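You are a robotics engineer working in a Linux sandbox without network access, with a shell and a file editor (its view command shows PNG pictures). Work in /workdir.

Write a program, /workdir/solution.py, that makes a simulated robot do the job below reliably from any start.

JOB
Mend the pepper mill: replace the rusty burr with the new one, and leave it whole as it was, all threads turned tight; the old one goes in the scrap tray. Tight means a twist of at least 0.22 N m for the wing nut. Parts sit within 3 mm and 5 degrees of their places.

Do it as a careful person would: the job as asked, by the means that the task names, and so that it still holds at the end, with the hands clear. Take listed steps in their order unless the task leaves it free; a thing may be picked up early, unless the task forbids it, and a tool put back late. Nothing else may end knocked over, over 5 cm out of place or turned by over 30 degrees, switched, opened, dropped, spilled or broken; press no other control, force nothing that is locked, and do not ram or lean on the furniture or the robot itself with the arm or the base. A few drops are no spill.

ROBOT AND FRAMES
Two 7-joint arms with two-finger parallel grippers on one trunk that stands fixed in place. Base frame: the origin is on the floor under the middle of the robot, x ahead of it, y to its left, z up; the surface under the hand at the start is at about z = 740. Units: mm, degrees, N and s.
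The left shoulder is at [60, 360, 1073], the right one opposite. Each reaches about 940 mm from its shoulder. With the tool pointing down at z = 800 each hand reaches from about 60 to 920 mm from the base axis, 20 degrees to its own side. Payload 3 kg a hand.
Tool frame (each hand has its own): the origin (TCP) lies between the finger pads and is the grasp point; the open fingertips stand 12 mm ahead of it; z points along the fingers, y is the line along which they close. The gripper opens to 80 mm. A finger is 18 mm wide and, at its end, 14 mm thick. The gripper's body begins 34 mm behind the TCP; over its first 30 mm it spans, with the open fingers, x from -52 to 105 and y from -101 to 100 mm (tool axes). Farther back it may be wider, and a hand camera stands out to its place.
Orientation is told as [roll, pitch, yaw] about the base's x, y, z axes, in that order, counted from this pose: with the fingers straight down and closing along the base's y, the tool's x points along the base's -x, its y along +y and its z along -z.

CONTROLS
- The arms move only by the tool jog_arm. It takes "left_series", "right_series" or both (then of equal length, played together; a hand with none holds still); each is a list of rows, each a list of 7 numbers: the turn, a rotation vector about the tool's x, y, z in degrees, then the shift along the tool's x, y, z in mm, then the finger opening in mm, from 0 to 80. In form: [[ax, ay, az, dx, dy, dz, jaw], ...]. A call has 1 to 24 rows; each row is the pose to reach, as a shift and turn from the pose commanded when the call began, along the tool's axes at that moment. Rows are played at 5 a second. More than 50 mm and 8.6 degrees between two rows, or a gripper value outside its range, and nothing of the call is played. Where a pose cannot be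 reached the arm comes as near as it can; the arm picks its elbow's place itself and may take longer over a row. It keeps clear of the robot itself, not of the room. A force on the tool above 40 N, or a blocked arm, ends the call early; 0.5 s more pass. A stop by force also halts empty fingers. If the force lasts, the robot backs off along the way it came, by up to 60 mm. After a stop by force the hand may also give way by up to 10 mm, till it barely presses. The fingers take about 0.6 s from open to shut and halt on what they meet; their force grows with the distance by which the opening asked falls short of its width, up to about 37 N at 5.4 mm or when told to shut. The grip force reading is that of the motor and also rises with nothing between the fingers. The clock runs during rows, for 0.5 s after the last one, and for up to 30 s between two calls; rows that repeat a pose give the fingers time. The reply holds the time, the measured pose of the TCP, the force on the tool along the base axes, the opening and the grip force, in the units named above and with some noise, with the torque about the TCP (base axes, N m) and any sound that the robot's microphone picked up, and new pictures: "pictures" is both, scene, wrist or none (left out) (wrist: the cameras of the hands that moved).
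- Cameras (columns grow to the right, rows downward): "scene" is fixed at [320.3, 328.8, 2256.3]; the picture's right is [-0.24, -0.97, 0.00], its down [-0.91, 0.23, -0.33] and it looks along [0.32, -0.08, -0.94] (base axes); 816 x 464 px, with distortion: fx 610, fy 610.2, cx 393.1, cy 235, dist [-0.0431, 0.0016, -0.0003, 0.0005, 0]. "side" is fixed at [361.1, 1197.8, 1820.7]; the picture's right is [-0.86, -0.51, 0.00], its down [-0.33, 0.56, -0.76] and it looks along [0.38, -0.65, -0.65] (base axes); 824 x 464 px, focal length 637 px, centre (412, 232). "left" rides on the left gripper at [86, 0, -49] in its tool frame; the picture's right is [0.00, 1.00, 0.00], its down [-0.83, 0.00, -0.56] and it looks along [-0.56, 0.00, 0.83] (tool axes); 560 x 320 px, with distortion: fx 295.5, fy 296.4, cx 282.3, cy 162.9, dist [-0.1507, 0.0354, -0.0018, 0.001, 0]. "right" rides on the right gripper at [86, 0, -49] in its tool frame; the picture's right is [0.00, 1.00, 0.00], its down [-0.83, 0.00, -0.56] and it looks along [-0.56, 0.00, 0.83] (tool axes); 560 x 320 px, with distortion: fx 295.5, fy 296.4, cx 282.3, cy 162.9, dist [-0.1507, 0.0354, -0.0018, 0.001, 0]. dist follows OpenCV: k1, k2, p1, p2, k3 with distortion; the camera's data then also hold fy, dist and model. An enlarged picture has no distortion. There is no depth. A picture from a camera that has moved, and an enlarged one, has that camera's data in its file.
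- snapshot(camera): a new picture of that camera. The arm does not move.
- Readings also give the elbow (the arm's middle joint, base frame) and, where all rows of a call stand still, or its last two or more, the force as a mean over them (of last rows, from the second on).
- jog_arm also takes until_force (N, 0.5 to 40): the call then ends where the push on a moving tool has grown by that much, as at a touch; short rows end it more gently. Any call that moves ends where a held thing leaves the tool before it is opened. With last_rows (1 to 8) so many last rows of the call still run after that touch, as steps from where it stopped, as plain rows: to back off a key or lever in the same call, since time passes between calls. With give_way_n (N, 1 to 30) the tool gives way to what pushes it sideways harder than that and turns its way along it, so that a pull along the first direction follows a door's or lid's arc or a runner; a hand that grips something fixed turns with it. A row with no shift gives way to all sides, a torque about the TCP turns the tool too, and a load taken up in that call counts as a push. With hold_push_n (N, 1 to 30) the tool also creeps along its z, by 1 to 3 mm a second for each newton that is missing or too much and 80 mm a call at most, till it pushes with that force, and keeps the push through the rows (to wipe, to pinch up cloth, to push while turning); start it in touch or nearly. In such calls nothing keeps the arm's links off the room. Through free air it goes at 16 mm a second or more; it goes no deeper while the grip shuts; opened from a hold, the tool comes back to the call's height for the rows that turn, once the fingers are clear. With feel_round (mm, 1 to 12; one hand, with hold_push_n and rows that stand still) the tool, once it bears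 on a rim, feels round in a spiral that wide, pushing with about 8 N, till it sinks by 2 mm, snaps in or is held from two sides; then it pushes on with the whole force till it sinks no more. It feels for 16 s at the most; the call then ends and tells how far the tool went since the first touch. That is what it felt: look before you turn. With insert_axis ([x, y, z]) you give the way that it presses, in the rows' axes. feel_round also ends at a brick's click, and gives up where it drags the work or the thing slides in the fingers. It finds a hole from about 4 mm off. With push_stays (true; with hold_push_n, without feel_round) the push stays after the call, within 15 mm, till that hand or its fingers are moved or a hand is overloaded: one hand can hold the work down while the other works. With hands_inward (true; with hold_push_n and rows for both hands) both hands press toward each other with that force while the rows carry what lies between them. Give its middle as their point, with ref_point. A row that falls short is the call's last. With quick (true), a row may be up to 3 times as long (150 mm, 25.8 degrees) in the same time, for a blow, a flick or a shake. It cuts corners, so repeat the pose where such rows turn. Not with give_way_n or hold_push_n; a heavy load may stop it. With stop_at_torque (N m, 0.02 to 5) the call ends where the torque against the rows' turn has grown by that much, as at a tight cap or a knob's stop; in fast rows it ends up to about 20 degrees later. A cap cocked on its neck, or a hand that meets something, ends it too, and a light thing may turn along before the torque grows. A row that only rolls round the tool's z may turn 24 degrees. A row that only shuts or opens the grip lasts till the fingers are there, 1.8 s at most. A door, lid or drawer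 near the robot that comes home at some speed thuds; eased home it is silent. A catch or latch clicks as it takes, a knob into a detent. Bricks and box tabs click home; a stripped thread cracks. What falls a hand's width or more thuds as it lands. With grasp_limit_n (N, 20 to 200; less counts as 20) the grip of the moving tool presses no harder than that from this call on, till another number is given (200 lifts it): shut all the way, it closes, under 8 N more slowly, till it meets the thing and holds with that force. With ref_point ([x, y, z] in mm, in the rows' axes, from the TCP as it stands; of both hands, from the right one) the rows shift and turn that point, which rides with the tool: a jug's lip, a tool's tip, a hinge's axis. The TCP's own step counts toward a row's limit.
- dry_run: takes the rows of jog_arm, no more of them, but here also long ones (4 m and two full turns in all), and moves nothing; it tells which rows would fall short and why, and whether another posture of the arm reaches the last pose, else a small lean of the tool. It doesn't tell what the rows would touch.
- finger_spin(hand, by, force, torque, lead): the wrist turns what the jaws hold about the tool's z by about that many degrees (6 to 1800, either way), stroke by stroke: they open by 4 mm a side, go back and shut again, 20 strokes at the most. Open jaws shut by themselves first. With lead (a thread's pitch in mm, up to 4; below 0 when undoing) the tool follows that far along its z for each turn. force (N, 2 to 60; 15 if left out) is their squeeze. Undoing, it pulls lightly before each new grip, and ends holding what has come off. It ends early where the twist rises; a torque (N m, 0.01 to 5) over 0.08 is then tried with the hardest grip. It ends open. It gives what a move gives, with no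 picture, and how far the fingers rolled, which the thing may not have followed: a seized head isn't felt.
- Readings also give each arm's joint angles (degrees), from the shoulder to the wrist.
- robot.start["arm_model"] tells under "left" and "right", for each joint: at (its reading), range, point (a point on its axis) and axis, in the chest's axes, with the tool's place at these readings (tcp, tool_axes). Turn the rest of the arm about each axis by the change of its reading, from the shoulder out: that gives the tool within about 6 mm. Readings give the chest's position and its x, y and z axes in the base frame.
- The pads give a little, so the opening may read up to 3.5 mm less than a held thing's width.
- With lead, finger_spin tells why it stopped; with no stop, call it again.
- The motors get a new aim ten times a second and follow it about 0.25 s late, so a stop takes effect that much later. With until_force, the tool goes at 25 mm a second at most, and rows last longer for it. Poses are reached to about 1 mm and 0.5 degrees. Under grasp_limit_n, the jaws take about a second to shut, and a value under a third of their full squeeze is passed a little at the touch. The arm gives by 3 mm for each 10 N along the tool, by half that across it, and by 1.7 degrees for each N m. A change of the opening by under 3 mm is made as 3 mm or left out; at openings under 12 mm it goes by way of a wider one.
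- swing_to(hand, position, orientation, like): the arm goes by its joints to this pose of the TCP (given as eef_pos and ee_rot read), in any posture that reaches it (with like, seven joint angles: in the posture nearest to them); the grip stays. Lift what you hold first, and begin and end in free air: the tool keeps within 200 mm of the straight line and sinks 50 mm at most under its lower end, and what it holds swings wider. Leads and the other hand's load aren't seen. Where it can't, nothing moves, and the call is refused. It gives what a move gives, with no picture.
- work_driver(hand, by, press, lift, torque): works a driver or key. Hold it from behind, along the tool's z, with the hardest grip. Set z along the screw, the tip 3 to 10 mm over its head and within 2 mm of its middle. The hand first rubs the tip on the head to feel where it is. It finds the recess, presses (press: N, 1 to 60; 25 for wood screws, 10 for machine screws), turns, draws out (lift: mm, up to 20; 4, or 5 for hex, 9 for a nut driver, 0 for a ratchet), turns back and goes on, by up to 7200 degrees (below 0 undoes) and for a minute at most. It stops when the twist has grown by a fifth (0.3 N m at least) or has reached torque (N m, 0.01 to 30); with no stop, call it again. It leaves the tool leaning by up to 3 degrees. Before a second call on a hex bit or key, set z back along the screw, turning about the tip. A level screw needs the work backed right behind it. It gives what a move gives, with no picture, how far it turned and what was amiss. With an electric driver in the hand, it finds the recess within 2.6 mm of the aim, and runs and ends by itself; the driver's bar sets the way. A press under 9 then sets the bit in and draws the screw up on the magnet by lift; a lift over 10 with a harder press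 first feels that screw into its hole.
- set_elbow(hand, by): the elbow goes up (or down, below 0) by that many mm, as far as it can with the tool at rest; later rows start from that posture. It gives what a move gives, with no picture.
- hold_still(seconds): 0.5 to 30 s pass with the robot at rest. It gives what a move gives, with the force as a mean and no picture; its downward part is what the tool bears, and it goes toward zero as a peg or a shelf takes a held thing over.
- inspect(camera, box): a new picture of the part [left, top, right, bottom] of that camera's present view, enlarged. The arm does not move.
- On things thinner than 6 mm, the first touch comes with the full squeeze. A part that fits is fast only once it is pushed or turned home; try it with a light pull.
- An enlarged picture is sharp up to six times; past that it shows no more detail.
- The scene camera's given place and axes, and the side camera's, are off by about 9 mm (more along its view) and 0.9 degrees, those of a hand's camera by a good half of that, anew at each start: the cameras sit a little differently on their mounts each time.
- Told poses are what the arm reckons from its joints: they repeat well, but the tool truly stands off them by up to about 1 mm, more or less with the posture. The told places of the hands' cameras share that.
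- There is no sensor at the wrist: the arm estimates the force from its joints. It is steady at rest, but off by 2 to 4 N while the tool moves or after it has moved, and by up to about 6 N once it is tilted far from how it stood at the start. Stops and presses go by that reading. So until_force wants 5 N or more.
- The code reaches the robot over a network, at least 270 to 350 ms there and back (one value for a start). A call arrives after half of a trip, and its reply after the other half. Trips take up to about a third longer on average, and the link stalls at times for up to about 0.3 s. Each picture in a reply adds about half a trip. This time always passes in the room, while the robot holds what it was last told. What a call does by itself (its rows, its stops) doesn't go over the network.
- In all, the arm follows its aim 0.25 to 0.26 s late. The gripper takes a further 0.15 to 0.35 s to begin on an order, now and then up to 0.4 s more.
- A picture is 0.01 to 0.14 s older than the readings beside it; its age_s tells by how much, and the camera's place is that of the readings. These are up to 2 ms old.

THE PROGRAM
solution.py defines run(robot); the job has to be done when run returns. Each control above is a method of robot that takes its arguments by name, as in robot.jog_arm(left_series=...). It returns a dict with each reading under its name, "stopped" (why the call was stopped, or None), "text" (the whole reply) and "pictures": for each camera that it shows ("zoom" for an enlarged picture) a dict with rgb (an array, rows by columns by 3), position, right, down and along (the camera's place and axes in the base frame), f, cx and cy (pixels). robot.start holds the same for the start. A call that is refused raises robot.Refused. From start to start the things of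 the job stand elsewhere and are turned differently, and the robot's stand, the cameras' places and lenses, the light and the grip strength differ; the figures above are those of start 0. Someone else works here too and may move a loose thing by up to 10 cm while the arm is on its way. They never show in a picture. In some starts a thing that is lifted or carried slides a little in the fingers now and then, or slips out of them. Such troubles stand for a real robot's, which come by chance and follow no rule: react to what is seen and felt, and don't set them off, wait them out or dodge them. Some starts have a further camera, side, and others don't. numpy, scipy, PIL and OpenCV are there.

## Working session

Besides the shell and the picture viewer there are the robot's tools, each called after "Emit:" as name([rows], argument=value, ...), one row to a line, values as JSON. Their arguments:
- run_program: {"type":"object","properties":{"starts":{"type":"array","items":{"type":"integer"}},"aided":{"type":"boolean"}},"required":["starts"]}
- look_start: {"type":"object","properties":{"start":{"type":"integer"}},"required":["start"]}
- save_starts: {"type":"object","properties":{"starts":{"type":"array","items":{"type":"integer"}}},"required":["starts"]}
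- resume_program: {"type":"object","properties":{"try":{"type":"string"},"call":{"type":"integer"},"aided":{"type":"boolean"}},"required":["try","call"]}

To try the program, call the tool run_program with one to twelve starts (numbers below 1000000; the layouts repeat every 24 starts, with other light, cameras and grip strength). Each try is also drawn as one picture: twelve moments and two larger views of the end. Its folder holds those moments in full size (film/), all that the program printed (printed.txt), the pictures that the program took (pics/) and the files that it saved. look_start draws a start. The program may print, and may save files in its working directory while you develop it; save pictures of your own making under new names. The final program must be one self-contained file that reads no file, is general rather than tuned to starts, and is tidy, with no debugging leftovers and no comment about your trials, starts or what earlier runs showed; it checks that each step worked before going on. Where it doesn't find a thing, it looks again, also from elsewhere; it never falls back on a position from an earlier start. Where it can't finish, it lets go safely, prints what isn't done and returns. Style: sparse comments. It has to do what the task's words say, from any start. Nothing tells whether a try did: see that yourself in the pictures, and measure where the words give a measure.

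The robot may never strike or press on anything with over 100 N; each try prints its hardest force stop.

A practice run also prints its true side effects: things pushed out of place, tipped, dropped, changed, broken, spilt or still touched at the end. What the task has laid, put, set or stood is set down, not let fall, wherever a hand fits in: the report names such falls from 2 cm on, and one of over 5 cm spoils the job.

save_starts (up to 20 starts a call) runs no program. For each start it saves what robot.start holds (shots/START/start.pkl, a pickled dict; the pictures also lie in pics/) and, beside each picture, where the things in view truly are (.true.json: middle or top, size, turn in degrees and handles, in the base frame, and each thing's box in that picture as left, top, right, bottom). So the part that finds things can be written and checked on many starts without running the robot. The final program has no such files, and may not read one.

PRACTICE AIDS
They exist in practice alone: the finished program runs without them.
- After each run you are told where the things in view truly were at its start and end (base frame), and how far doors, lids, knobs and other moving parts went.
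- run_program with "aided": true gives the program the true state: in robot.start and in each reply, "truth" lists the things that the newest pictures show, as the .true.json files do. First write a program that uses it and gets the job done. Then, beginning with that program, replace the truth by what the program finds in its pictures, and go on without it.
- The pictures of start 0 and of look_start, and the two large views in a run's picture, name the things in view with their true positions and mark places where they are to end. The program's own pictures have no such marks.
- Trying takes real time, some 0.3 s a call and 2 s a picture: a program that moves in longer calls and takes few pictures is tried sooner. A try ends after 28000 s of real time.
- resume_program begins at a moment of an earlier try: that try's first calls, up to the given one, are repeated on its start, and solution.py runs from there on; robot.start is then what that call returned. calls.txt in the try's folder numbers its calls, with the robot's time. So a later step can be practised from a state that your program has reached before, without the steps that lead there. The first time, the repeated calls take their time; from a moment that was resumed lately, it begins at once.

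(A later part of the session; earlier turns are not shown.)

```bash
cd /workdir && cat dev/src/40_job*
```

```text
# ---------------------------------------------------------------- the job

LEAD = 1.25 / 360
IN_HAND = (1, 0.3, 4, 1.5, 4, 2)
RINGS = [r * unit(a + 20 * r) for r, n in ((0, 1), (1.3, 6), (2.7, 10), (4.2, 14)) for a in np.arange(n) * 360 / n]
TWISTS = (0, 10, 20, 30, 40, 50, 5, 15, 25, 35, 45, 55)
HEX_PLAY = 7.0
ROUND_ABOUT = ((108, 0, 185), (18, 0, 185), (-72, 0, 185), (-152, 25, 200))


class OutOfReach(Trouble):
    """A loose part cannot be seen or gripped."""


def diameters(x, z, width):
    return [((x, 0, z), unit(angle), width) for angle in range(0, 180, 10)]


class Part:
    """`grips` are the usual tool poses in the part's frame, the best first, and `turn` is the handiest yaw for them.
    `pinches` are further holds, as (middle, direction, width). `period` is the part's symmetry, `rise` frees it
    from the mill, `beside` is where it is best parked, counted from the mill, and `stance` is its tilt there."""

    def __init__(self, name, solids, grips, pinches, opening, width, turn, period, rise, beside, stance=0):
        self.name, self.solids, self.grips, self.pinches = name, solids, grips, pinches
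        self.opening, self.width, self.turn, self.period = opening, width, turn, period
        self.rise, self.beside, self.stance = rise, beside, stance
        self.centre = np.average([solid.points.mean(axis=0) for solid in solids], 0, [solid.volume for solid in solids])
        self.home = self.pose = self.hold = self.arm = None
        self.lost = self.done = self.confirmed = False

    @property
    def now(self):
        return self.pose if self.arm is None else self.arm.pose @ self.hold

    @property
    def spot(self):
        return apply(self.pose, self.centre)

    @property
    def mounted(self):
        return not self.lost and apart(self.now[:3, 3], self.home[:3, 3]) < 12 and tilt_of(self.now) < 25


def make_parts():
    x, y, z = np.eye(3)
    crank = Part("crank", CRANK, [tool_at((0, 0, 13.5), yaw) for yaw in (180, 0)],
                 diameters(0, 8, 23.5) + diameters(74, 22, 25) + [((38, 0, 2.5), y, 13.6), ((38, 0, 2.5), z, 5)],
                 opening=45, width=23.7, turn=-170, period=360, rise=30, beside=(-100, 450))
    slanting = [((0, -2 * side, 9), (0, 0.5 * side, 0.866), 19) for side in (-1, 1)]
    nuts = [Part("wing nut", NUT, [tool_at((0, 0, 13.3), 0)],
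                 [((0, 0, 14.5), x, 36.5), ((0, 0, 6), y, 16.5), *slanting],
                 opening=44, width=16.0, turn=10, period=180, rise=20, beside=(-160, aside)) for aside in (350, 270)]
    bar = [((along, 0, 5), *way) for along in (-45, -25, 25, 45) for way in ((y, 23.6), (z, 10))]
    bridge = Part("bridge", BRIDGE, [tool_at((0, 0, 25), 0)], diameters(0, 18, 23.7) + bar,
                  opening=45, width=23.7, turn=-80, period=180, rise=66, beside=(-170, 130))
    rim = frame((0, -42, 63.8), roll=20) @ tool_at((-1, -4.5, -6), 0, -45)
    hopper = Part("hopper", HOPPER, [rim], diameters(0, 12, 56),
                  opening=24, width=7.0, turn=-90, period=15, rise=132, beside=(-20, 185))
    shank = [pinch for height in (55, 75, 100) for pinch in diameters(0, height, 11.8)]
    rusty = Part("rusty burr", burr_solids("rust"), [backed(tool_at((0, 0, 63), 0, -60), 3)], shank,
                 opening=36, width=11.6, turn=-10, period=5, rise=30, beside=(-170, -300), stance=97)
    leaning = [tool_at((0, 0, 104), 0, -25), tool_at((0, 0, 97), 0, -45), backed(tool_at((0, 0, 73), 0, -50), 5.5)]
    burr = Part("new burr", burr_solids("steel"), leaning, shank,
                opening=40, width=11.8, turn=10, period=5, rise=30, beside=(-170, 0), stance=97)
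    return crank, *nuts, bridge, hopper, rusty, burr


class Job:
    def __init__(self, robot):
        self.robot = robot
        self.left, self.right = Arm(robot, "left"), Arm(robot, "right")
        self.parts = make_parts()
        self.crank, *self.nuts, self.bridge, self.hopper, self.rusty, self.burr = self.parts
        self.covers = self.parts[:5]
        self.mill = self.tray = self.block = self.spare_block = None
        self.table, self.strokes, self.to_do, self.failed_grips = TABLE, 0, [], []
        self.chance = np.random.default_rng(0)

    def things(self, *without):
        things = [(solids, pose) for solids, pose in ((BASE, self.mill), (TRAY_WALLS, self.tray), (BLOCK, self.block),
                                                      (BLOCK, self.spare_block)) if solids not in without]
        things += [(part.solids, part.now) for part in self.parts if part not in without and not part.lost]
        return [(solids, pose) for solids, pose in things if pose is not None]

    def owner(self, part):
        return self.right if part is self.rusty else self.left

    def withdraw(self, arm):
        rest = tool_at(arm.shoulder + (320, 140 * arm.sign, 25), 0)
        if not arm.near(rest, 20, 20):
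            arm.go(rest, height=ALOFT + 60)

    def make_room(self, arm):
        self.withdraw(self.right if arm is self.left else self.left)

    def view_of(self, arm, point, turn, pitch, distance):
        """A picture of a point, the hand turned from the arm's bearing."""
        self.make_room(arm)
        for more in range(0, 200, 20):
            pose = arm.aimed_at(point, arm.bearing(point) + turn * arm.sign, pitch, distance + more)
            if pose[2, 3] > TABLE + 240 or clearance(apply(pose, hand_points(arm.jaw)), self.things()) > 28:
                break
        with suppress(Blocked):
            arm.go(pose, height=ALOFT)
        return arm.look()

    # ------------------------------------------------------------ finding

    def overviews(self):
        """Pictures of the whole table, first from the fixed cameras and then from the hands."""
        for camera in ("scene", "side"):
            if camera in self.robot.start["pictures"]:
                self.withdraw(self.right)
                self.withdraw(self.left)
                yield View(self.robot.snapshot(camera=camera)["pictures"][camera], np.eye(4))
        for arm, bearing in product((self.left, self.right), (-30, -5, 20)):
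            spot = (arm.shoulder + 720 * unit(bearing * arm.sign)) * (1, 1, 0) + TABLE * UP
            yield self.view_of(arm, spot, 0, 10, 450)

    def survey(self):
        seen = []
        for view in self.overviews():
            seen.append(view)
            found = sightings(view, TOP)
            if found and found[0][0] > 0.4 and self.measure_mill(found[0][1]):
                break
        else:
            raise Trouble("the mill is not to be seen")
        self.adjust_right_camera()
        self.tray = self.seek(self.right, TRAY, seen, self.tray_in, "scrap tray")
        self.block = self.seek(self.left, BLOCK, seen, self.block_in, "new burr")
        self.burr.pose = raised(self.block, 5)

    def measure_mill(self, rough):
        """Fit the mill and the hand camera's mounting to views from all round."""
        arm = self.left
        view = self.view_of(arm, apply(rough, 145 * UP), 18, 0, 280)
        found = sightings(view, TOP)
        if not found or found[0][0] < 0.35:
            return False
        arm.tint = view.tint
        pose, _ = fit(TOP, found[0][1], [view], (10, 10, 0, 0, 0, 8), reach=14)
        stands = ((18, -35, 250), *ROUND_ABOUT, (-72, -30, 240))
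        views = [view] + [self.view_of(arm, apply(pose, 145 * UP), *stand) for stand in stands]
        pose, share = calibrate(TOP, pose, views, (10, 10, 10, 0, 0, 5))
        note("mill", pose, share)  #DEV
        if share < 0.45:
            return False
        arm.fix, self.table = inverse(view.told) @ view.pose, pose[2, 3]
        self.mill = frame(pose[:3, 3], nearest(yaw_of(pose), arm.bearing(pose[:3, 3]) - 90, 180))
        places = ((0, 171), (-60, 142), (60, 142), (0, 132), (0, 68), (0, 53), (0, 53))
        for part, (x, z) in zip(self.parts, places):
            part.home = self.mill @ frame((x, 0, z))
            part.pose = None if part is self.burr else part.home
        for part in (self.crank, *self.nuts):
            pose, _ = self.pointing(part, views[2:6])
            part.home = part.pose = frame(part.home[:3, 3], yaw_of(pose))
            note("first " + part.name, pose, _)  #DEV
        return True

    def pointing(self, part, views):
        """Fit the crank or a wing nut at its place, whichever way it points."""
        marks = CRANK[2:3] if part is self.crank else NUT
        masks = [colour_mask(view, marks) for view in views]
        turns = [part.home @ frame(yaw=yaw) for yaw in range(0, part.period, 5)]
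        best = max(turns, key=lambda turn: sum(overlap(view, marks, turn, *mask) for view, mask in zip(views, masks)))
        return fit(part.solids, best, views, (0.5, 0.5, 3, 1, 3, 5), reach=4, others=self.things(part))

    def adjust_right_camera(self):
        arm, stands = self.right, ((70, -10, 300), (0, -25, 240), (-70, -10, 300))
        views = [self.view_of(arm, apply(self.mill, 130 * UP), *stand) for stand in stands]
        _, share = calibrate(TOP, self.mill, views, (0,) * 6)
        note("right camera", inverse(views[0].told) @ views[0].pose, share)  #DEV
        if share > 0.35:
            arm.fix, arm.tint = inverse(views[0].told) @ views[0].pose, views[0].tint

    def seek(self, arm, solids, seen, confirm, name):
        """Take a closer look at whatever may be a thing, till it is confirmed."""
        for view in chain(seen, self.overviews()):
            tried = []
            for score, pose in sightings(view, solids, self.things()):
                place = pose[:3, 3]
                fresh = all(apart(place, old) > 40 for old in tried)
                if score > 0.3 and fresh and 400 < apart(place, arm.shoulder) < 930:
                    tried.append(place)
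                    pose = confirm(self.view_of(arm, place, 0, 0, 340))
                    if pose is not None:
                        return pose
        raise Trouble(f"the {name} is not to be seen")

    def tray_in(self, view):
        known = self.things(TRAY_WALLS)
        for score, pose in sightings(view, TRAY, known)[:2]:
            pose, share = fit(TRAY, pose, [view], (8, 8, 0, 0, 0, 8), reach=12, others=known)
            note("tray", pose, share, score)  #DEV
            if score > 0.5 and share > 0.35:
                return pose
        return None

    def block_in(self, view):
        """The block in which the new burr stands."""
        known = self.things(self.burr, BLOCK)
        for score, pose in sightings(view, BLOCK, known)[:3]:
            pose, share = fit(STOCK, pose, [view], (8, 8, 0, 0, 0, 10), reach=10, others=known)
            ring = view.project(apply(pose, [13 * unit(a) + 21 * UP for a in range(0, 360, 30)]))
            wood = likeness(view.sample(ring[None]), view.table)["wood"].mean()
            note("block", pose, share, score, wood)  #DEV
            if score > 0.3 and share > 0.45:
                if wood < 0.4:
                    return pose
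                self.spare_block = pose
        return None

    def in_block(self, part):
        return part is self.burr and apart(part.pose[:3, 3], self.block[:3, 3]) < 5 and tilt_of(part.pose) < 10

    def sighted(self, part, view):
        """Bring a resting part's pose up to date from a picture, if it is about where it was."""
        if self.in_block(part):
            pose, share = fit(STOCK, self.block, [view], (3, 3, 0, 0, 0, 4), reach=5, others=self.things(part, BLOCK))
            note("sighted block", pose, share)  #DEV
            if share > 0.45:
                self.block, part.pose = pose, pose @ inverse(self.block) @ part.pose
            return share > 0.45
        slack = (3, 3, 0, 0, 0, 4 * (part.period >= 180)) if tilt_of(part.pose) < 1 else (1.5, 1.5, 0.5, 2, 2, 3)
        pose, share = fit(part.solids, part.pose, [view], slack, 4, frame(part.spot), self.things(part))
        note("sighted " + part.name, pose, share, part.pose)  #DEV
        if share > 0.35:
            part.pose = pose
        return share > 0.35

    def search(self, part):
        """Find a part that is not where it was, however it lies."""
        last = part.spot * (1, 1, 0) + self.table * UP
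        arm, known, tried = self.arm_for(last), self.things(part), []
        stocked, part.lost = self.in_block(part), True
        if not stocked and apart(last, part.home[:3, 3]) < 60 and self.examine(part, apply(part.home, part.centre)):
            return
        around = (self.view_of(arm, last, *stand, 430) for stand in ((0, 15), (-80, 5), (70, 5), (-170, 20)))
        for view in chain(around, self.overviews()):
            block = self.block_in(view) if stocked else None
            if block is not None:
                self.block, part.pose, part.lost = block, raised(block, 5), False
                return
            spots = sorted(patches(view, part.solids, known), key=lambda entry: apart(entry[1], last) / 250 - entry[0])
            for spot in [spot for _, spot in spots if all(apart(spot, old) > 35 for old in tried)][:2]:
                tried.append(spot)
                if len(tried) < 16 and self.examine(part, spot):
                    return
        raise OutOfReach(f"the {part.name} is not to be found")

    def arm_for(self, spot):
        return self.left if spot[1] > -50 else self.right

    def examine(self, part, spot):
        """Look at a spot from three sides, and take down the part's pose if it is there."""
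        arm, known, length = self.arm_for(spot), self.things(part), length_of(part.solids)
        distance = np.clip(4 * length, 190, 340)
        views = [self.view_of(arm, spot, *stand, distance) for stand in ((70, 0), (0, 15), (-80, 0))]
        hints = [raised(part.home, by) @ frame(yaw=yaw) for by in (0, 7, 14) for yaw in range(0, part.period, 10)]
        pose, cover, share = locate(part.solids, views, known, spot, hints * (apart(spot, part.home[:3, 3]) < 60))
        note("examine " + part.name, pose, cover, share, spot, tilt_of(pose), lowest(part.solids, pose))  #DEV
        buried = clearance(apply(pose, [part.centre]), [(BASE[:3], self.mill)]) < 0
        plain = cover > 0.1 and share > 0.25 and cover + share > 0.58
        if buried or not (plain or cover > 0.25 and self.in_hopper(part, pose)):
            return False
        if lowest(part.solids, pose) < self.table + 3:
            pose = frame(pose[:3, 3], yaw_of(pose)) if tilt_of(pose) < 10 else pose
            pose = raised(pose, self.table - lowest(part.solids, pose))
        part.pose, part.lost = pose, False
        return True

    def on_table(self, part):
        return not part.lost and lowest(part.solids, part.pose) < self.table + 6

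    def in_hopper(self, part, pose):
        return part in self.nuts and clearance(apply(pose, [part.centre]), [(HOPPER, self.hopper.now)]) < 0

    # ------------------------------------------------------------ gripping

    def grounded(self, tool, opening):
        """The tool pose, raised as far as the table demands."""
        return raised(tool, max(self.table + sag(tool, opening) - tool[2, 3], 0))
< truncated lines 287-556 >
...0 * UP, pace=8)
        raise Trouble(f"the {part.name} does not get to its place")

    def park(self, part):
        def lay_aside(part):
            self.lift(part)
            pose, room = None, 0
            if places:
                pose, _, room = self.best_grip(part.arm, part, places.pop(), [inverse(part.hold)])
            self.set_down(part, pose if room > 0 else self.usual_place(part))
            return True

        places = [self.usual_place(part)]
        self.handle(part, lay_aside, self.on_table)

    def take_off(self, part):
        """Park a part of the mill. If it falls where the other parts bar the way, it is left for later."""
        if part.mounted:
            part.done = False
            try:
                self.park(part)
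            except OutOfReach:
                note("LEFT FOR LATER " + part.name)  #DEV
                if part.mounted:
                    raise

    def empty_hopper(self):
        """Tip the hopper out low over bare table. Returns its tipped pose."""
        def pour(part):
            self.lift(part)
            pivot = frame((*(place @ grip)[:2, 3], self.table + 90), heading(place[:3, 1]) - 90)
            tips = [pivot @ frame(pitch=angle) @ frame(-grip[:3, 3]) @ grip for angle in (0, 50, 100, 125)]
            self.carry(part, tips[0] @ part.hold, 0)
            part.arm.move(tips[-1], via=tips[1:-1], rest=3)
            note("POURED", part.arm.pose)  #DEV
            part.arm.move(tips[0], via=tips[-2:0:-1])
            self.set_down(part, part.pose)
            return True

        grip = self.hopper.grips[0]
        place = self.free_place(self.left, self.hopper, (-60, 320), (-120, -115, -125), grip, frame(pitch=100))
        self.handle(self.hopper, pour, self.on_table)
        return place

    def fetch_strays(self):
        for part in self.covers:
            if not self.on_table(part):
                with suppress(OutOfReach):
                    self.search(part)
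                if part in self.nuts and (part.lost or self.in_hopper(part, part.pose)):
                    part.pose, part.lost = self.empty_hopper(), True
            if not self.on_table(part):
                self.park(part)

    def clear_base(self):
        """Fetch whatever has fallen onto the mill or into the hopper. The burr comes out first if it bars the way."""
        try:
            self.fetch_strays()
        except OutOfReach:
            self.scrap()
            self.take_off(self.burr)
            self.fetch_strays()

    def insert(self, part, home):
        """Lower the held part into place, trying round about wherever it bears too early."""
        arm, slack = part.arm, 10.5 if part in self.nuts else 3.5
        tries = [(offset, 0) for offset in RINGS]
        if part is self.crank:
            sense = 1 if arm.angles(arm.pose)[2] < arm.bearing(arm.at) - 45 else -1
            tries = list(zip(RINGS[:1] * 5 + RINGS[:7] * 2 + RINGS, cycle(sense * twist for twist in TWISTS)))
        centre, level, count = home, np.inf, 0
        while count < len(tries):
            offset, twist = tries[count]
            aim = frame(offset) @ centre
            goal = aim @ frame(yaw=twist) @ inverse(part.hold)
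            if level < np.inf:
                arm.shift(4 * UP)
            arm.settle(raised(goal, min(level + 4.5, part.rise)))
            height = arm.lower(raised(goal, -4)) - 4
            if slack < height < level - 4:
                self.check_hold(part)
                height = part.now[2, 3] - home[2, 3]
            note("insert " + part.name, height, offset, twist)  #DEV
            if height < slack:
                return True
            if height < level - 1.2:
                centre, level, count = aim, height, 0
            count += 1
        return False

    def point_crank(self):
        """Turn the seated crank to where it pointed before, with the hexagon in the middle of its play."""
        crank = self.crank
        for _ in range(3):
            error = yaw_of(inverse(crank.home) @ crank.now)
            note("crank off by", error)  #DEV
            if abs(error) < 1:
                break
            crank.arm.shift(0.2 * UP, -error, spin=5)
            self.check_hold(crank)
        for turn in (-HEX_PLAY, 2 * HEX_PLAY, -HEX_PLAY):
            crank.arm.shift(0.1 * UP, turn, spin=5)

    def mount(self, part):
        arm = part.arm
        self.lift(part)
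        for _ in range(3):
            home, _, room = self.best_grip(arm, part, part.home, [inverse(part.hold)])
            if part in self.nuts:
                home, room = frame(home[:3, 3], arm.bearing(home[:3, 3]) + 100), 0
            note("mount " + part.name, home, room)  #DEV
            if room < -3:
                break
            self.carry(part, home, part.rise + 3)
            if not self.check_hold(part):
                break
        if room < -3 or not self.insert(part, home):
            arm.shift(part.rise * UP, pace=8)
            self.set_down(part, self.usual_place(part))
            return False
        if part in self.nuts:
            self.screw(part)
        if part is self.crank:
            self.point_crank()
        self.release(part)
        return self.seated(part, home)

    def seated(self, part, home):
        """See whether a part that has just been let go sits in its place."""
        views = []
        for stands in (ROUND_ABOUT[2:0:-1], ROUND_ABOUT[::3]):
            views += [self.view_of(self.left, apply(self.mill, 145 * UP), *stand) for stand in stands]
            if part in (self.crank, *self.nuts):
                pose, share = self.pointing(part, views)
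            else:
                pose, share = fit(part.solids, home, views, (1, 1, 3, 2, 2, 3), reach=5, others=self.things(part))
            note("seated " + part.name, pose, share, inverse(home) @ pose)  #DEV
            askew = part is self.crank and abs(yaw_of(inverse(home) @ pose)) > 4
            placed = apart(pose[:3, 3], home[:3, 3]) < 3 and -7 < pose[2, 3] - home[2, 3] < 3
            if share > 0.35 and placed and tilt_of(pose) < 5 and not askew:
                part.pose = frame(home[:3, 3], yaw_of(pose))
                return True
        if share > 0.5:
            part.pose = pose
        else:
            self.search(part)
        return False

    def put_on(self, part):
        if not part.done:
            self.handle(part, self.mount)
            part.done = True

    # ------------------------------------------------------------ threads

    def wind_back(self, nut, turn, rise=0.0):
        """Let go of the nut and turn the hand by itself."""
        self.left.holding = False
        self.left.play([[0, 0, 0, 0, 0, -rise, self.left.jaw], [0, 0, 0, 0, 0, -rise, nut.opening]]
                       + [[0, 0, -turn * k / 8, 0, 0, -rise, nut.opening] for k in range(1, 9)])

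    def stroke(self, turn, after=(), **options):
        """Grip the nut and turn it along its thread."""
        arm = self.left
        rows = [[0, 0, -turn * k / 8, 0, 0, -LEAD * turn * k / 8, 0] for k in range(9)]
        stopped = arm.play(rows + [np.add(rows[-1], (0, 0, 0, 0, 0, -rise, 0)) for rise in after], **options)
        if not 11 < arm.gap < 24:
            raise Slipped("the wing nut is not in the fingers")
        return stopped

    def unscrew(self, nut):
        arm = self.left
        turn = np.clip(arm.bearing(arm.at) + 100 - arm.angles(arm.pose)[2], 0, 188)
        for stroke in range(24):
            level = arm.at[2] + LEAD * turn
            self.stroke(turn, after=(4.5, 4.5))
            note("undo", stroke, arm.at[2] - level, arm.at, arm.gap)  #DEV
            if arm.at[2] - level > 2.1:
                arm.holding, self.strokes = True, max(self.strokes, stroke)
                return
            turn = 180
            sink = 0.6 * (stroke < 4)
            self.wind_back(nut, -turn, -4.5 - sink)
            nut.hold = frame(-sink * UP) @ nut.hold
        raise Trouble("the wing nut does not come off")

    def screw(self, nut):
        """Run a nut that lies on its stud down the thread, and tighten it."""
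        arm = self.left
        arm.set_jaw(nut.opening)
        arm.settle(tool_at(nut.home[:3, 3] + 23 * UP, arm.angles(arm.pose)[2]))
        arm.set_jaw(0)
        arm.shift(-UP)
        for _ in range(self.strokes - 2):
            stopped = self.stroke(-180, stop_at_torque=0.7)
            note("do", _, arm.at, arm.angles(arm.pose), arm.gap, arm.read("wrist_torque"), stopped)  #DEV
            if stopped:
                break
            self.wind_back(nut, 180)
        self.tighten(nut)

    def tighten(self, nut):
        """Turn the nut on till it comes up hard. It may rub on the bridge long before that."""
        arm, felt, twists = self.left, False, []
        end = arm.bearing(arm.at) - 80
        for _ in range(8):
            self.wind_back(nut, 180 * (arm.angles(arm.pose)[2] < end + 10))
            free = arm.read("wrist_torque")[2]
            note("TW grip", free)  #DEV
            if not arm.clasp(11, 24):
                raise Slipped("the wing nut is not in the fingers")
            while arm.angles(arm.pose)[2] > end + 5:
                if not felt:
                    turn = max(end - arm.angles(arm.pose)[2], -92)
                    felt = arm.shift(LEAD * turn * UP, turn, spin=4, stop_at_torque=0.55)
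                    continue
                arm.shift(-4 * LEAD * UP, -4, rest=2, pictures="wrist")
                twists.append(arm.read("wrist_torque")[2] - free)
                note("TW", twists[-1], arm.gap, arm.angles(arm.pose)[2], [t["yaw"] for t in arm.reply["truth"] if t["name"] == "wing nut" and apart(t["centre"], arm.at) < 10], arm.read("contact_force"))  #DEV
                if twists[-1] > (2.1 if any(other.done for other in self.nuts) else 1.2) or arm.gap > 26:
                    arm.set_jaw(nut.opening)
                    note("TW end", arm.read("wrist_torque")[2] - free)  #DEV
                    return
        raise Trouble("the wing nut does not get tight")

    # ------------------------------------------------------------ steps

    def in_tray(self, part):
        points = apply(inverse(self.tray) @ part.pose, corners_of(part.solids))
        return np.all(np.abs(points).max(axis=0) < (92, 62, 48))

    def lay_in_tray(self, part):
        arm = self.right
        self.lift(part)
        if arm.angles(arm.pose)[1] < -20:
            arm.go(tool_at((self.tray[0, 3] - 50, self.tray[1, 3], self.table + 235), 0, -20), height=self.table + 235)
        for _ in range(4):
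            along = nearest(yaw_of(self.tray), 170, 180)
            goal = tool_at(self.tray[:3, 3] - 3 * unit(along) + 23 * UP, along, 33)
            arm.go(frame(60 * unit(along)) @ raised(goal, 170), height=self.table + 190)
            tray, share = fit(TRAY, self.tray, [arm.look()], (6, 6, 0, 0, 0, 5), 10, others=self.things(TRAY_WALLS))
            note("tray again", tray, share)  #DEV
            if share > 0.4:
                break
            arm.go(arm.drawn_in(frame(110 * unit(along - 90)) @ raised(arm.pose, 90)))
            tray = self.tray_in(arm.look())
            self.tray = self.tray if tray is None else tray
        else:
            raise Trouble("the scrap tray is not to be found")
        goal, self.tray = tray @ inverse(self.tray) @ goal, tray
        arm.go(raised(goal, 60))
        arm.go(raised(goal, 30))
        arm.lower(raised(goal, -12))
        note("tray touch", arm.at[2] - goal[2, 3])  #DEV
        self.release(part)
        if not self.sighted(part, arm.look()):
            self.search(part)
        return self.in_tray(part)

    def scrap(self):
        """Lay the rusty burr in the tray. Should it fall in, it is laid down anew if a hand can get at it."""
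        if not self.rusty.done:
            try:
                self.handle(self.rusty, self.lay_in_tray)
            except OutOfReach:
                if self.rusty.lost or not self.in_tray(self.rusty):
                    raise
            self.rusty.done = True

    def steps(self):
        near, far = self.nuts
        return [("take off the crank", self.take_off, self.crank),
                ("take off the first wing nut", self.take_off, near),
                ("take off the second wing nut", self.take_off, far),
                ("take off the bridge", self.take_off, self.bridge),
                ("take off the hopper", self.take_off, self.hopper),
                ("clear the base", self.clear_base),
                ("lay the rusty burr in the tray", self.scrap),
                ("put in the new burr", self.put_on, self.burr),
                ("put on the hopper", self.put_on, self.hopper),
                ("put on the bridge", self.put_on, self.bridge),
                ("screw on the first wing nut", self.put_on, far),
                ("screw on the second wing nut", self.put_on, near),
                ("put on the crank", self.put_on, self.crank)]

    def mend(self):
        """Work through the steps. A part that has fallen into the mill is got out by taking the mill apart again."""
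        self.to_do = [("find the mill, the tray and the new burr", self.survey)] + self.steps()
        self.to_do = self.to_do[resume(self):]  #DEV
        spare_rounds = 2
        while self.to_do:
            checkpoint(self, 14 - len(self.to_do), self.to_do[0][0])  #DEV
            _, action, *parts = self.to_do[0]
            try:
                action(*parts)
                self.to_do.pop(0)
            except OutOfReach:
                note("OUT OF REACH", traceback.format_exc().splitlines()[-1])  #DEV
                in_mill = any(not self.on_table(part) and apart(part.spot, self.mill[:3, 3]) < 200 for part in parts)
                if not (in_mill and spare_rounds):
                    raise
                self.to_do, spare_rounds = self.steps(), spare_rounds - 1

    def finish(self):
        """Put down whatever is still held and take the hands away."""
        for part in self.parts:
            if part.arm is not None:
                with suppress(Trouble, self.robot.Refused):
                    if not part.mounted:
                        self.set_down(part, self.usual_place(part))
            if part.arm is not None:
                with suppress(Trouble, self.robot.Refused):
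                    part.arm.lower(raised(part.arm.pose, self.table - part.arm.at[2]))
                    self.release(part)
        for arm in (self.left, self.right):
            with suppress(Trouble, self.robot.Refused):
                self.withdraw(arm)


def run(robot):
    robot = Logged(robot)  #DEV
    job = Job(robot)
    robot.job = job  #DEV
    try:
        job.mend()
        print("The mill is mended.")
    except Exception as trouble:
        print(f"Stopped: {trouble}. Not done: {'; '.join(step[0] for step in job.to_do)}.")
        note("GAVE UP", traceback.format_exc())  #DEV
    job.finish()
    robot.snapshot(camera="scene")  #DEV
```

```bash
cd /workdir && sed -n 285,560p dev/src/40_job.py
```

```text
        """The tool pose, raised as far as the table demands."""
        return raised(tool, max(self.table + sag(tool, opening) - tool[2, 3], 0))

    def room(self, arm, part, tool, opening):
        """The hand's least distance from other things on its way down to a grip; negative where it cannot get there."""
        too_low = tool[2, 3] - sag(tool, opening) < self.table - 1
        if too_low or not (arm.reaches(tool) and arm.reaches(raised(tool, 25))):
            return -np.inf
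        way = (tool, *[raised(backed(tool), by) for by in (0, 25, 70)])
        known = self.things(part)
        room = min(clearance(np.concatenate([apply(pose, hand_points(opening)) for pose in way]), known),
                   arm.forearm_clearance(tool, known))
        failed = any(hand is arm and np.abs((tool - old)[:3] * (60, 60, 60, 1)).max() < 12
                     for hand, old in self.failed_grips)
        return min(room, -0.5) if failed else room

    def best_grip(self, arm, part, pose, grips):
        """Of the part's like poses and the grips, the handiest pair that leaves the hand room, with that room."""
        def awkward(tool):
            turn = arm.angles(tool)[2] - arm.bearing(tool[:3, 3])
            return abs(nearest(turn - part.turn * arm.sign, 0)) + 600 * abs(tool[2, 1])

        enough, best = 12 if part.stance else 1, (pose, grips[0], -np.inf)
        for grip in grips:
            tools = [pose @ frame(yaw=turn) @ grip for turn in range(0, 360, part.period)]
            for tool in sorted([tool for tool in tools if abs(tool[2, 1]) < 0.55 and tool[2, 2] < -0.45], key=awkward):
                room = self.room(arm, part, tool, part.opening)
                if room > best[2] + 0.5 or room >= enough:
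                    best = tool @ inverse(grip), grip, room
                if room >= enough:
                    return best
        return best

    def grasp(self, part, arm, grip, widths, opening):
        """Shut the fingers on a part after a last look at it, and tell whether they hold it."""
        self.make_room(arm)
        before, tool, confirmed, part.confirmed = part.pose, part.pose @ grip, part.confirmed, False
        with suppress(Blocked):
            arm.go(arm.drawn_in(raised(backed(tool), 25)), opening, ALOFT)
            if not self.sighted(part, arm.look()) and not confirmed:
                self.search(part)
                part.confirmed = np.linalg.norm(part.spot - apply(before, part.centre)) < 3
                return False
            if np.linalg.norm((part.pose @ grip - tool)[:3, 3]) > 4 or abs(yaw_of(part.pose @ inverse(before))) > 5:
                return False
            tool = self.grounded(part.pose @ grip, opening)
            arm.go(backed(tool))
            if arm.lower(tool, force=9) < -2.5 * tool[2, 2] + 0.5:
                arm.settle(tool)
                if arm.clasp(*widths):
                    part.arm, part.hold = arm, inverse(tool) @ part.pose
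                    note("clasp " + part.name, arm.gap, arm.pose, tool)  #DEV
                    return True
        note("missed " + part.name, arm.gap, arm.pose, tool)  #DEV
        self.failed_grips.append((arm, tool))
        arm.set_jaw(opening)
        arm.back_off()
        self.search(part)
        return False

    def usual_plan(self, part):
        """The usual grip as (arm, grip, width, how the part is to lie), if there is room for it."""
        arm, threaded = self.owner(part), part in self.nuts and part.mounted
        grips = [raised(grip, 2.7 * threaded) for grip in part.grips]
        part.pose, grip, room = self.best_grip(arm, part, part.pose, grips)
        note("grip " + part.name, part.pose, room)  #DEV
        return (arm, grip, part.width, frame(pitch=part.stance)) if threaded or room > -1 else None

    def take(self, part):
        """Get a part into its usual grip."""
        if part.lost:
            self.search(part)
        for attempt in range(12):
            plan = self.usual_plan(part)
            if plan is None or attempt in (5, 9) and not part.mounted:
                self.set_free(part)
            elif tilt_of(part.pose) > 25 and not part.stance:
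                self.rearrange(part, part.beside, *plan)
            elif self.grasp(part, *plan[:2], (part.width - 2.5, part.width + 2.5), part.opening):
                return
        raise OutOfReach(f"the {part.name} cannot be gripped")

    def skew_pinches(self, part):
        """Pinches from all sides, which turn the part as the fingers shut."""
        points, pinches = filling(part.solids), []
        for middle, angle in product({tuple(part.centre), *[pinch[0] for pinch in part.pinches]}, range(0, 180, 20)):
            across, along = unit(angle) @ part.pose[:3, :3], unit(angle + 90) @ part.pose[:3, :3]
            between = (points[np.abs((points - middle) @ along) < 9] - middle) @ across
            if len(between) and np.ptp(between) < 62:
                pinches.append((middle + across * (between.min() + between.max()) / 2, across, np.ptp(between)))
        return pinches

    def pinch_plans(self, part, pinches):
        """Ways to pinch a part and lay it down nearer to its stance, as (cost, grip, width, how it is to lie)."""
        pitches = np.arange(-60, 61, 4)
        leans = np.array([tool_at((0, 0, 0), 0, pitch) for pitch in pitches])
        ups, sags = leans[:, 2, :3], np.array([sag(lean, 40) for lean in leans])
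        corners, plans = corners_of(part.solids), []
        for (middle, direction, width), side in product(pinches, (-1, 1)):
            spot, across = apply(part.pose, middle), side * part.pose[:3, :3] @ direction
            if abs(across[2]) > 0.35:
                continue
            for pitch, lean in zip(pitches, leans):
                attitude = frame(spot, heading(across) - 90, roll=np.degrees(np.arcsin(across[2]))) @ lean
                floor = self.table + 0.3 + sag(attitude, width + 14)
                for along, up in product((-8, -4, 0, 4, 8), (0, 6)):
                    tool = frame(along * unit(heading(across) - 90) + max(up, floor - spot[2]) * UP) @ attitude
                    x, _, z = apply(inverse(tool), spot)
                    if min(9 - abs(x), 12 - z) < 2 or z < -6:
                        continue
                    hold = inverse(tool) @ part.pose
                    heights = -(apply(hold, corners) @ ups.T).min(axis=0)
                    tilts = np.degrees(np.arccos(np.clip(ups @ hold[:3, 2], -1, 1)))
                    weight = apply(hold, part.centre)
                    costs = (np.maximum(abs(tilts - part.stance), 8) + heights + ups @ weight + 0.1 * abs(pitches)
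                             + 10 * np.maximum(sags - heights, 0))
                    cost = (costs.min() + 0.1 * abs(pitch) + 60 * abs(across[2]) - 1.5 * min(9 - abs(x), 12 - z, 6)
                            + 0.15 * np.linalg.norm(weight))
                    plans.append((cost, inverse(hold), width, leans[costs.argmin()] @ hold))
        return plans

    def free_pinch(self, part, pinches):
        itself = [(part.solids, part.pose)]
        options = [(cost + 25 * (arm is not self.owner(part)) + 4 * self.chance.random(), arm, *plan)
                   for cost, *plan in self.pinch_plans(part, pinches) for arm in (self.left, self.right)]
        for _, arm, grip, width, lie in sorted(options, key=lambda option: option[0]):
            tool, opening = part.pose @ grip, width + 16
            if self.room(arm, part, tool, opening) > 1.5:
                way = [apply(backed(tool, by), hand_points(opening)) for by in (0, 15, 35)]
                if clearance(np.concatenate([*way, apply(tool, finger_points(width + 3))]), itself) > 1:
                    return arm, grip, width, lie
        return None

    def set_free(self, part):
        """Lay a part where its usual grip fits, or else clear away a loose part that bars the way to it."""
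        plan = self.free_pinch(part, part.pinches) or self.free_pinch(part, self.skew_pinches(part))
        if plan:
            return self.rearrange(part, part.beside, *plan)
        far_off = max(self.covers, key=lambda other: apart(self.mill[:2, 3] + other.beside, part.spot)).beside
        for other in sorted(self.covers, key=lambda other: apart(other.spot, part.spot)):
            if other is not part and self.on_table(other) and apart(other.spot, part.spot) < 150:
                plan = self.usual_plan(other) or self.free_pinch(other, other.pinches)
                if plan:
                    return self.rearrange(other, far_off, *plan)
        raise OutOfReach(f"the {part.name} lies where no hand can take it")

    def rearrange(self, part, beside, arm, grip, width, lie):
        """Take a part by a grip and lay it in the open; it goes back where it lay if that fails."""
        note("rearrange " + part.name, part.pose, arm.side, part.pose @ grip, width, lie @ grip)  #DEV
        beside = beside if arm is self.owner(part) else (-170, -130)
        place = self.free_place(arm, part, beside, (-85, -25, 35, 95), grip, lie)
        if self.grasp(part, arm, grip, (2.5, width + 4), width + 16):
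            arm.shift(25 * UP, pace=8)
            try:
                self.set_down(part, place)
            except Blocked:
                arm.shift(30 * UP, pace=8)
                self.set_down(part, part.pose)
            self.search(part)

    # ------------------------------------------------------------ carrying

    def check_hold(self, part):
        """See how the part sits in the fingers, and tell whether it has swung round in them."""
        arm, before = part.arm, part.now
        view, pivot = arm.look(), frame(arm.at, yaw_of(arm.pose))
        solids, slack = part.solids, IN_HAND
        if part is self.burr:
            solids, slack = solids[1:2], (0.2, 0.2, 4, 0, 6 * (tilt_of(part.pose) > 20), 0)
        pose, share = fit(solids, before, [view], slack, 7, pivot)
        if share < 0.5:
            mask = colour_mask(view, part.solids, self.things(part), 0)
            swings = [arm.pose @ frame(slide * UP, pitch=pitch) @ part.hold
                      for pitch in range(-90, 91, 6) for slide in (0, 6)]
            for swing in sorted(swings, key=lambda swing: -overlap(view, part.solids, swing, *mask))[:3]:
                other, other_share = fit(solids, swing, [view], slack, 7, pivot)
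                if other_share > max(share + 0.15, 0.5):
                    pose, share = other, other_share
        note("hold " + part.name, inverse(arm.pose) @ pose, share, inverse(pivot) @ pose, inverse(pivot) @ before)  #DEV
        if share > 0.35:
            part.hold = inverse(arm.pose) @ pose
        return tilt_of(inverse(before) @ part.now) > 8

    def lift(self, part):
        mounted = part.mounted
        if mounted and part in self.nuts:
            self.unscrew(part)
        part.arm.shift((part.rise if mounted else 25) * UP, pace=8)

    def carry(self, part, pose, above):
        """Bring the held part over a pose."""
        goal = pose @ inverse(part.hold)
        hang = max(goal[2, 3] - lowest(part.solids, pose), part.arm.at[2] - lowest(part.solids, part.now))
        part.arm.go(raised(goal, above), height=self.table + (180 if part.stance else 205) + hang)

    def release(self, part):
        arm, part.pose, part.arm = part.arm, part.now, None
        arm.set_jaw(min(max(part.opening, arm.gap + 14), 80))
        arm.back_off()

    def free_place(self, arm, part, beside, turns, grip, lie):
        """A pose on bare table near a spot beside the mill, with room for the hand at one of the turns."""
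        wish, known, corners = self.mill[:3, 3] + (*beside, 0), self.things(part), corners_of(part.solids)
        spots = [spot for spot in wish + lattice((-240, 240), (-240, 240), (0, 0), 20)
                 if all(480 < apart(spot, hand.shoulder) < 725 for hand in (arm, self.owner(part)))]
        for stand in ((0, 15, 430), (-60, 15, 480), (60, 15, 480)):
            view = self.view_of(arm, wish, *stand)
            bare = likeness(cv2.medianBlur(view.rgb, 5), view.table)["table"] > 0.4
            for spot, turn in product(sorted(spots, key=lambda spot: apart(spot, wish)), turns):
                pose = frame(yaw=arm.bearing(spot) + turn * arm.sign - arm.angles(lie @ grip)[2]) @ lie
                low, high = apply(pose, corners).min(axis=0), apply(pose, corners).max(axis=0)
                offset = spot - np.append((low + high)[:2] / 2, low[2])
                pose = frame(offset) @ pose
                ground = offset + lattice(*zip(low[:2] - 25, high[:2] + 25), (low[2], low[2]), 6)
                pixels, tool = view.project(ground), self.grounded(pose @ grip, part.opening)
                if (view.shows(pixels).all() and bare[tuple(pixels.astype(int).T[::-1])].mean() > 0.97
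                        and clearance(ground + 5 * UP, known) > 10 and self.room(arm, part, tool, part.opening) > 12):
                    note("place for " + part.name, pose)  #DEV
                    return pose
        raise Trouble(f"there is no room for the {part.name}")

    def usual_place(self, part):
        grip = part.grips[0] if part.arm is None else inverse(part.hold)
        if part is self.burr:
            socket = self.block[:3, 3] + 5 * UP
            return frame(socket, self.left.bearing(socket) - yaw_of(grip @ tool_at((0, 0, 0), 0)))
        turns = [part.turn + more for more in (0, 30, -30, 90)]
        return self.free_place(self.owner(part), part, part.beside, turns, grip, frame(pitch=part.stance))

    def set_down(self, part, pose):
        arm = part.arm
        goal = pose @ inverse(part.hold)
        self.carry(part, pose, 40)
        for _ in range(3):
            swung = self.check_hold(part)
            better = pose @ inverse(part.hold)
            if not swung or self.room(arm, part, raised(better, 3), arm.gap) > 0:
                goal = better
            if not swung:
                break
            goal = raised(goal, self.table - lowest(part.solids, goal @ part.hold))
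            arm.go(raised(goal, 40))
        arm.go(raised(goal, 20))
        height = arm.lower(raised(goal, -8)) - 8
        note("set down " + part.name, height)  #DEV
        if height > 12:
            raise Blocked(f"something lies where the {part.name} was to go")
        self.release(part)
        if tilt_of(part.pose) < 10:
            part.pose = frame((*part.pose[:2, 3], pose[2, 3]), yaw_of(part.pose))

    def handle(self, part, deliver, settled=lambda part: False):
        """Take a part and deliver it, beginning anew wherever it slips away or does not get there."""
        for _ in range(8):
            try:
                if part.arm is None:
                    self.take(part)
                if deliver(part):
                    return
            except Slipped:
                arm, part.pose, part.arm = part.arm, part.now, None
                note("SLIPPED " + part.name, part.pose)  #DEV
                arm.set_jaw(part.opening)
                self.search(part)
                if settled(part):
                    return
            except Blocked:
                note("BLOCKED " + part.name, traceback.format_exc().splitlines()[-1])  #DEV
                for arm in (self.left, self.right):
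                    if arm.at[2] < self.table + 220:
                        with suppress(Slipped):
                            arm.shift(30 * UP, pace=8)
        raise Trouble(f"the {part.name} does not get to its place")

    def park(self, part):
        def lay_aside(part):
```

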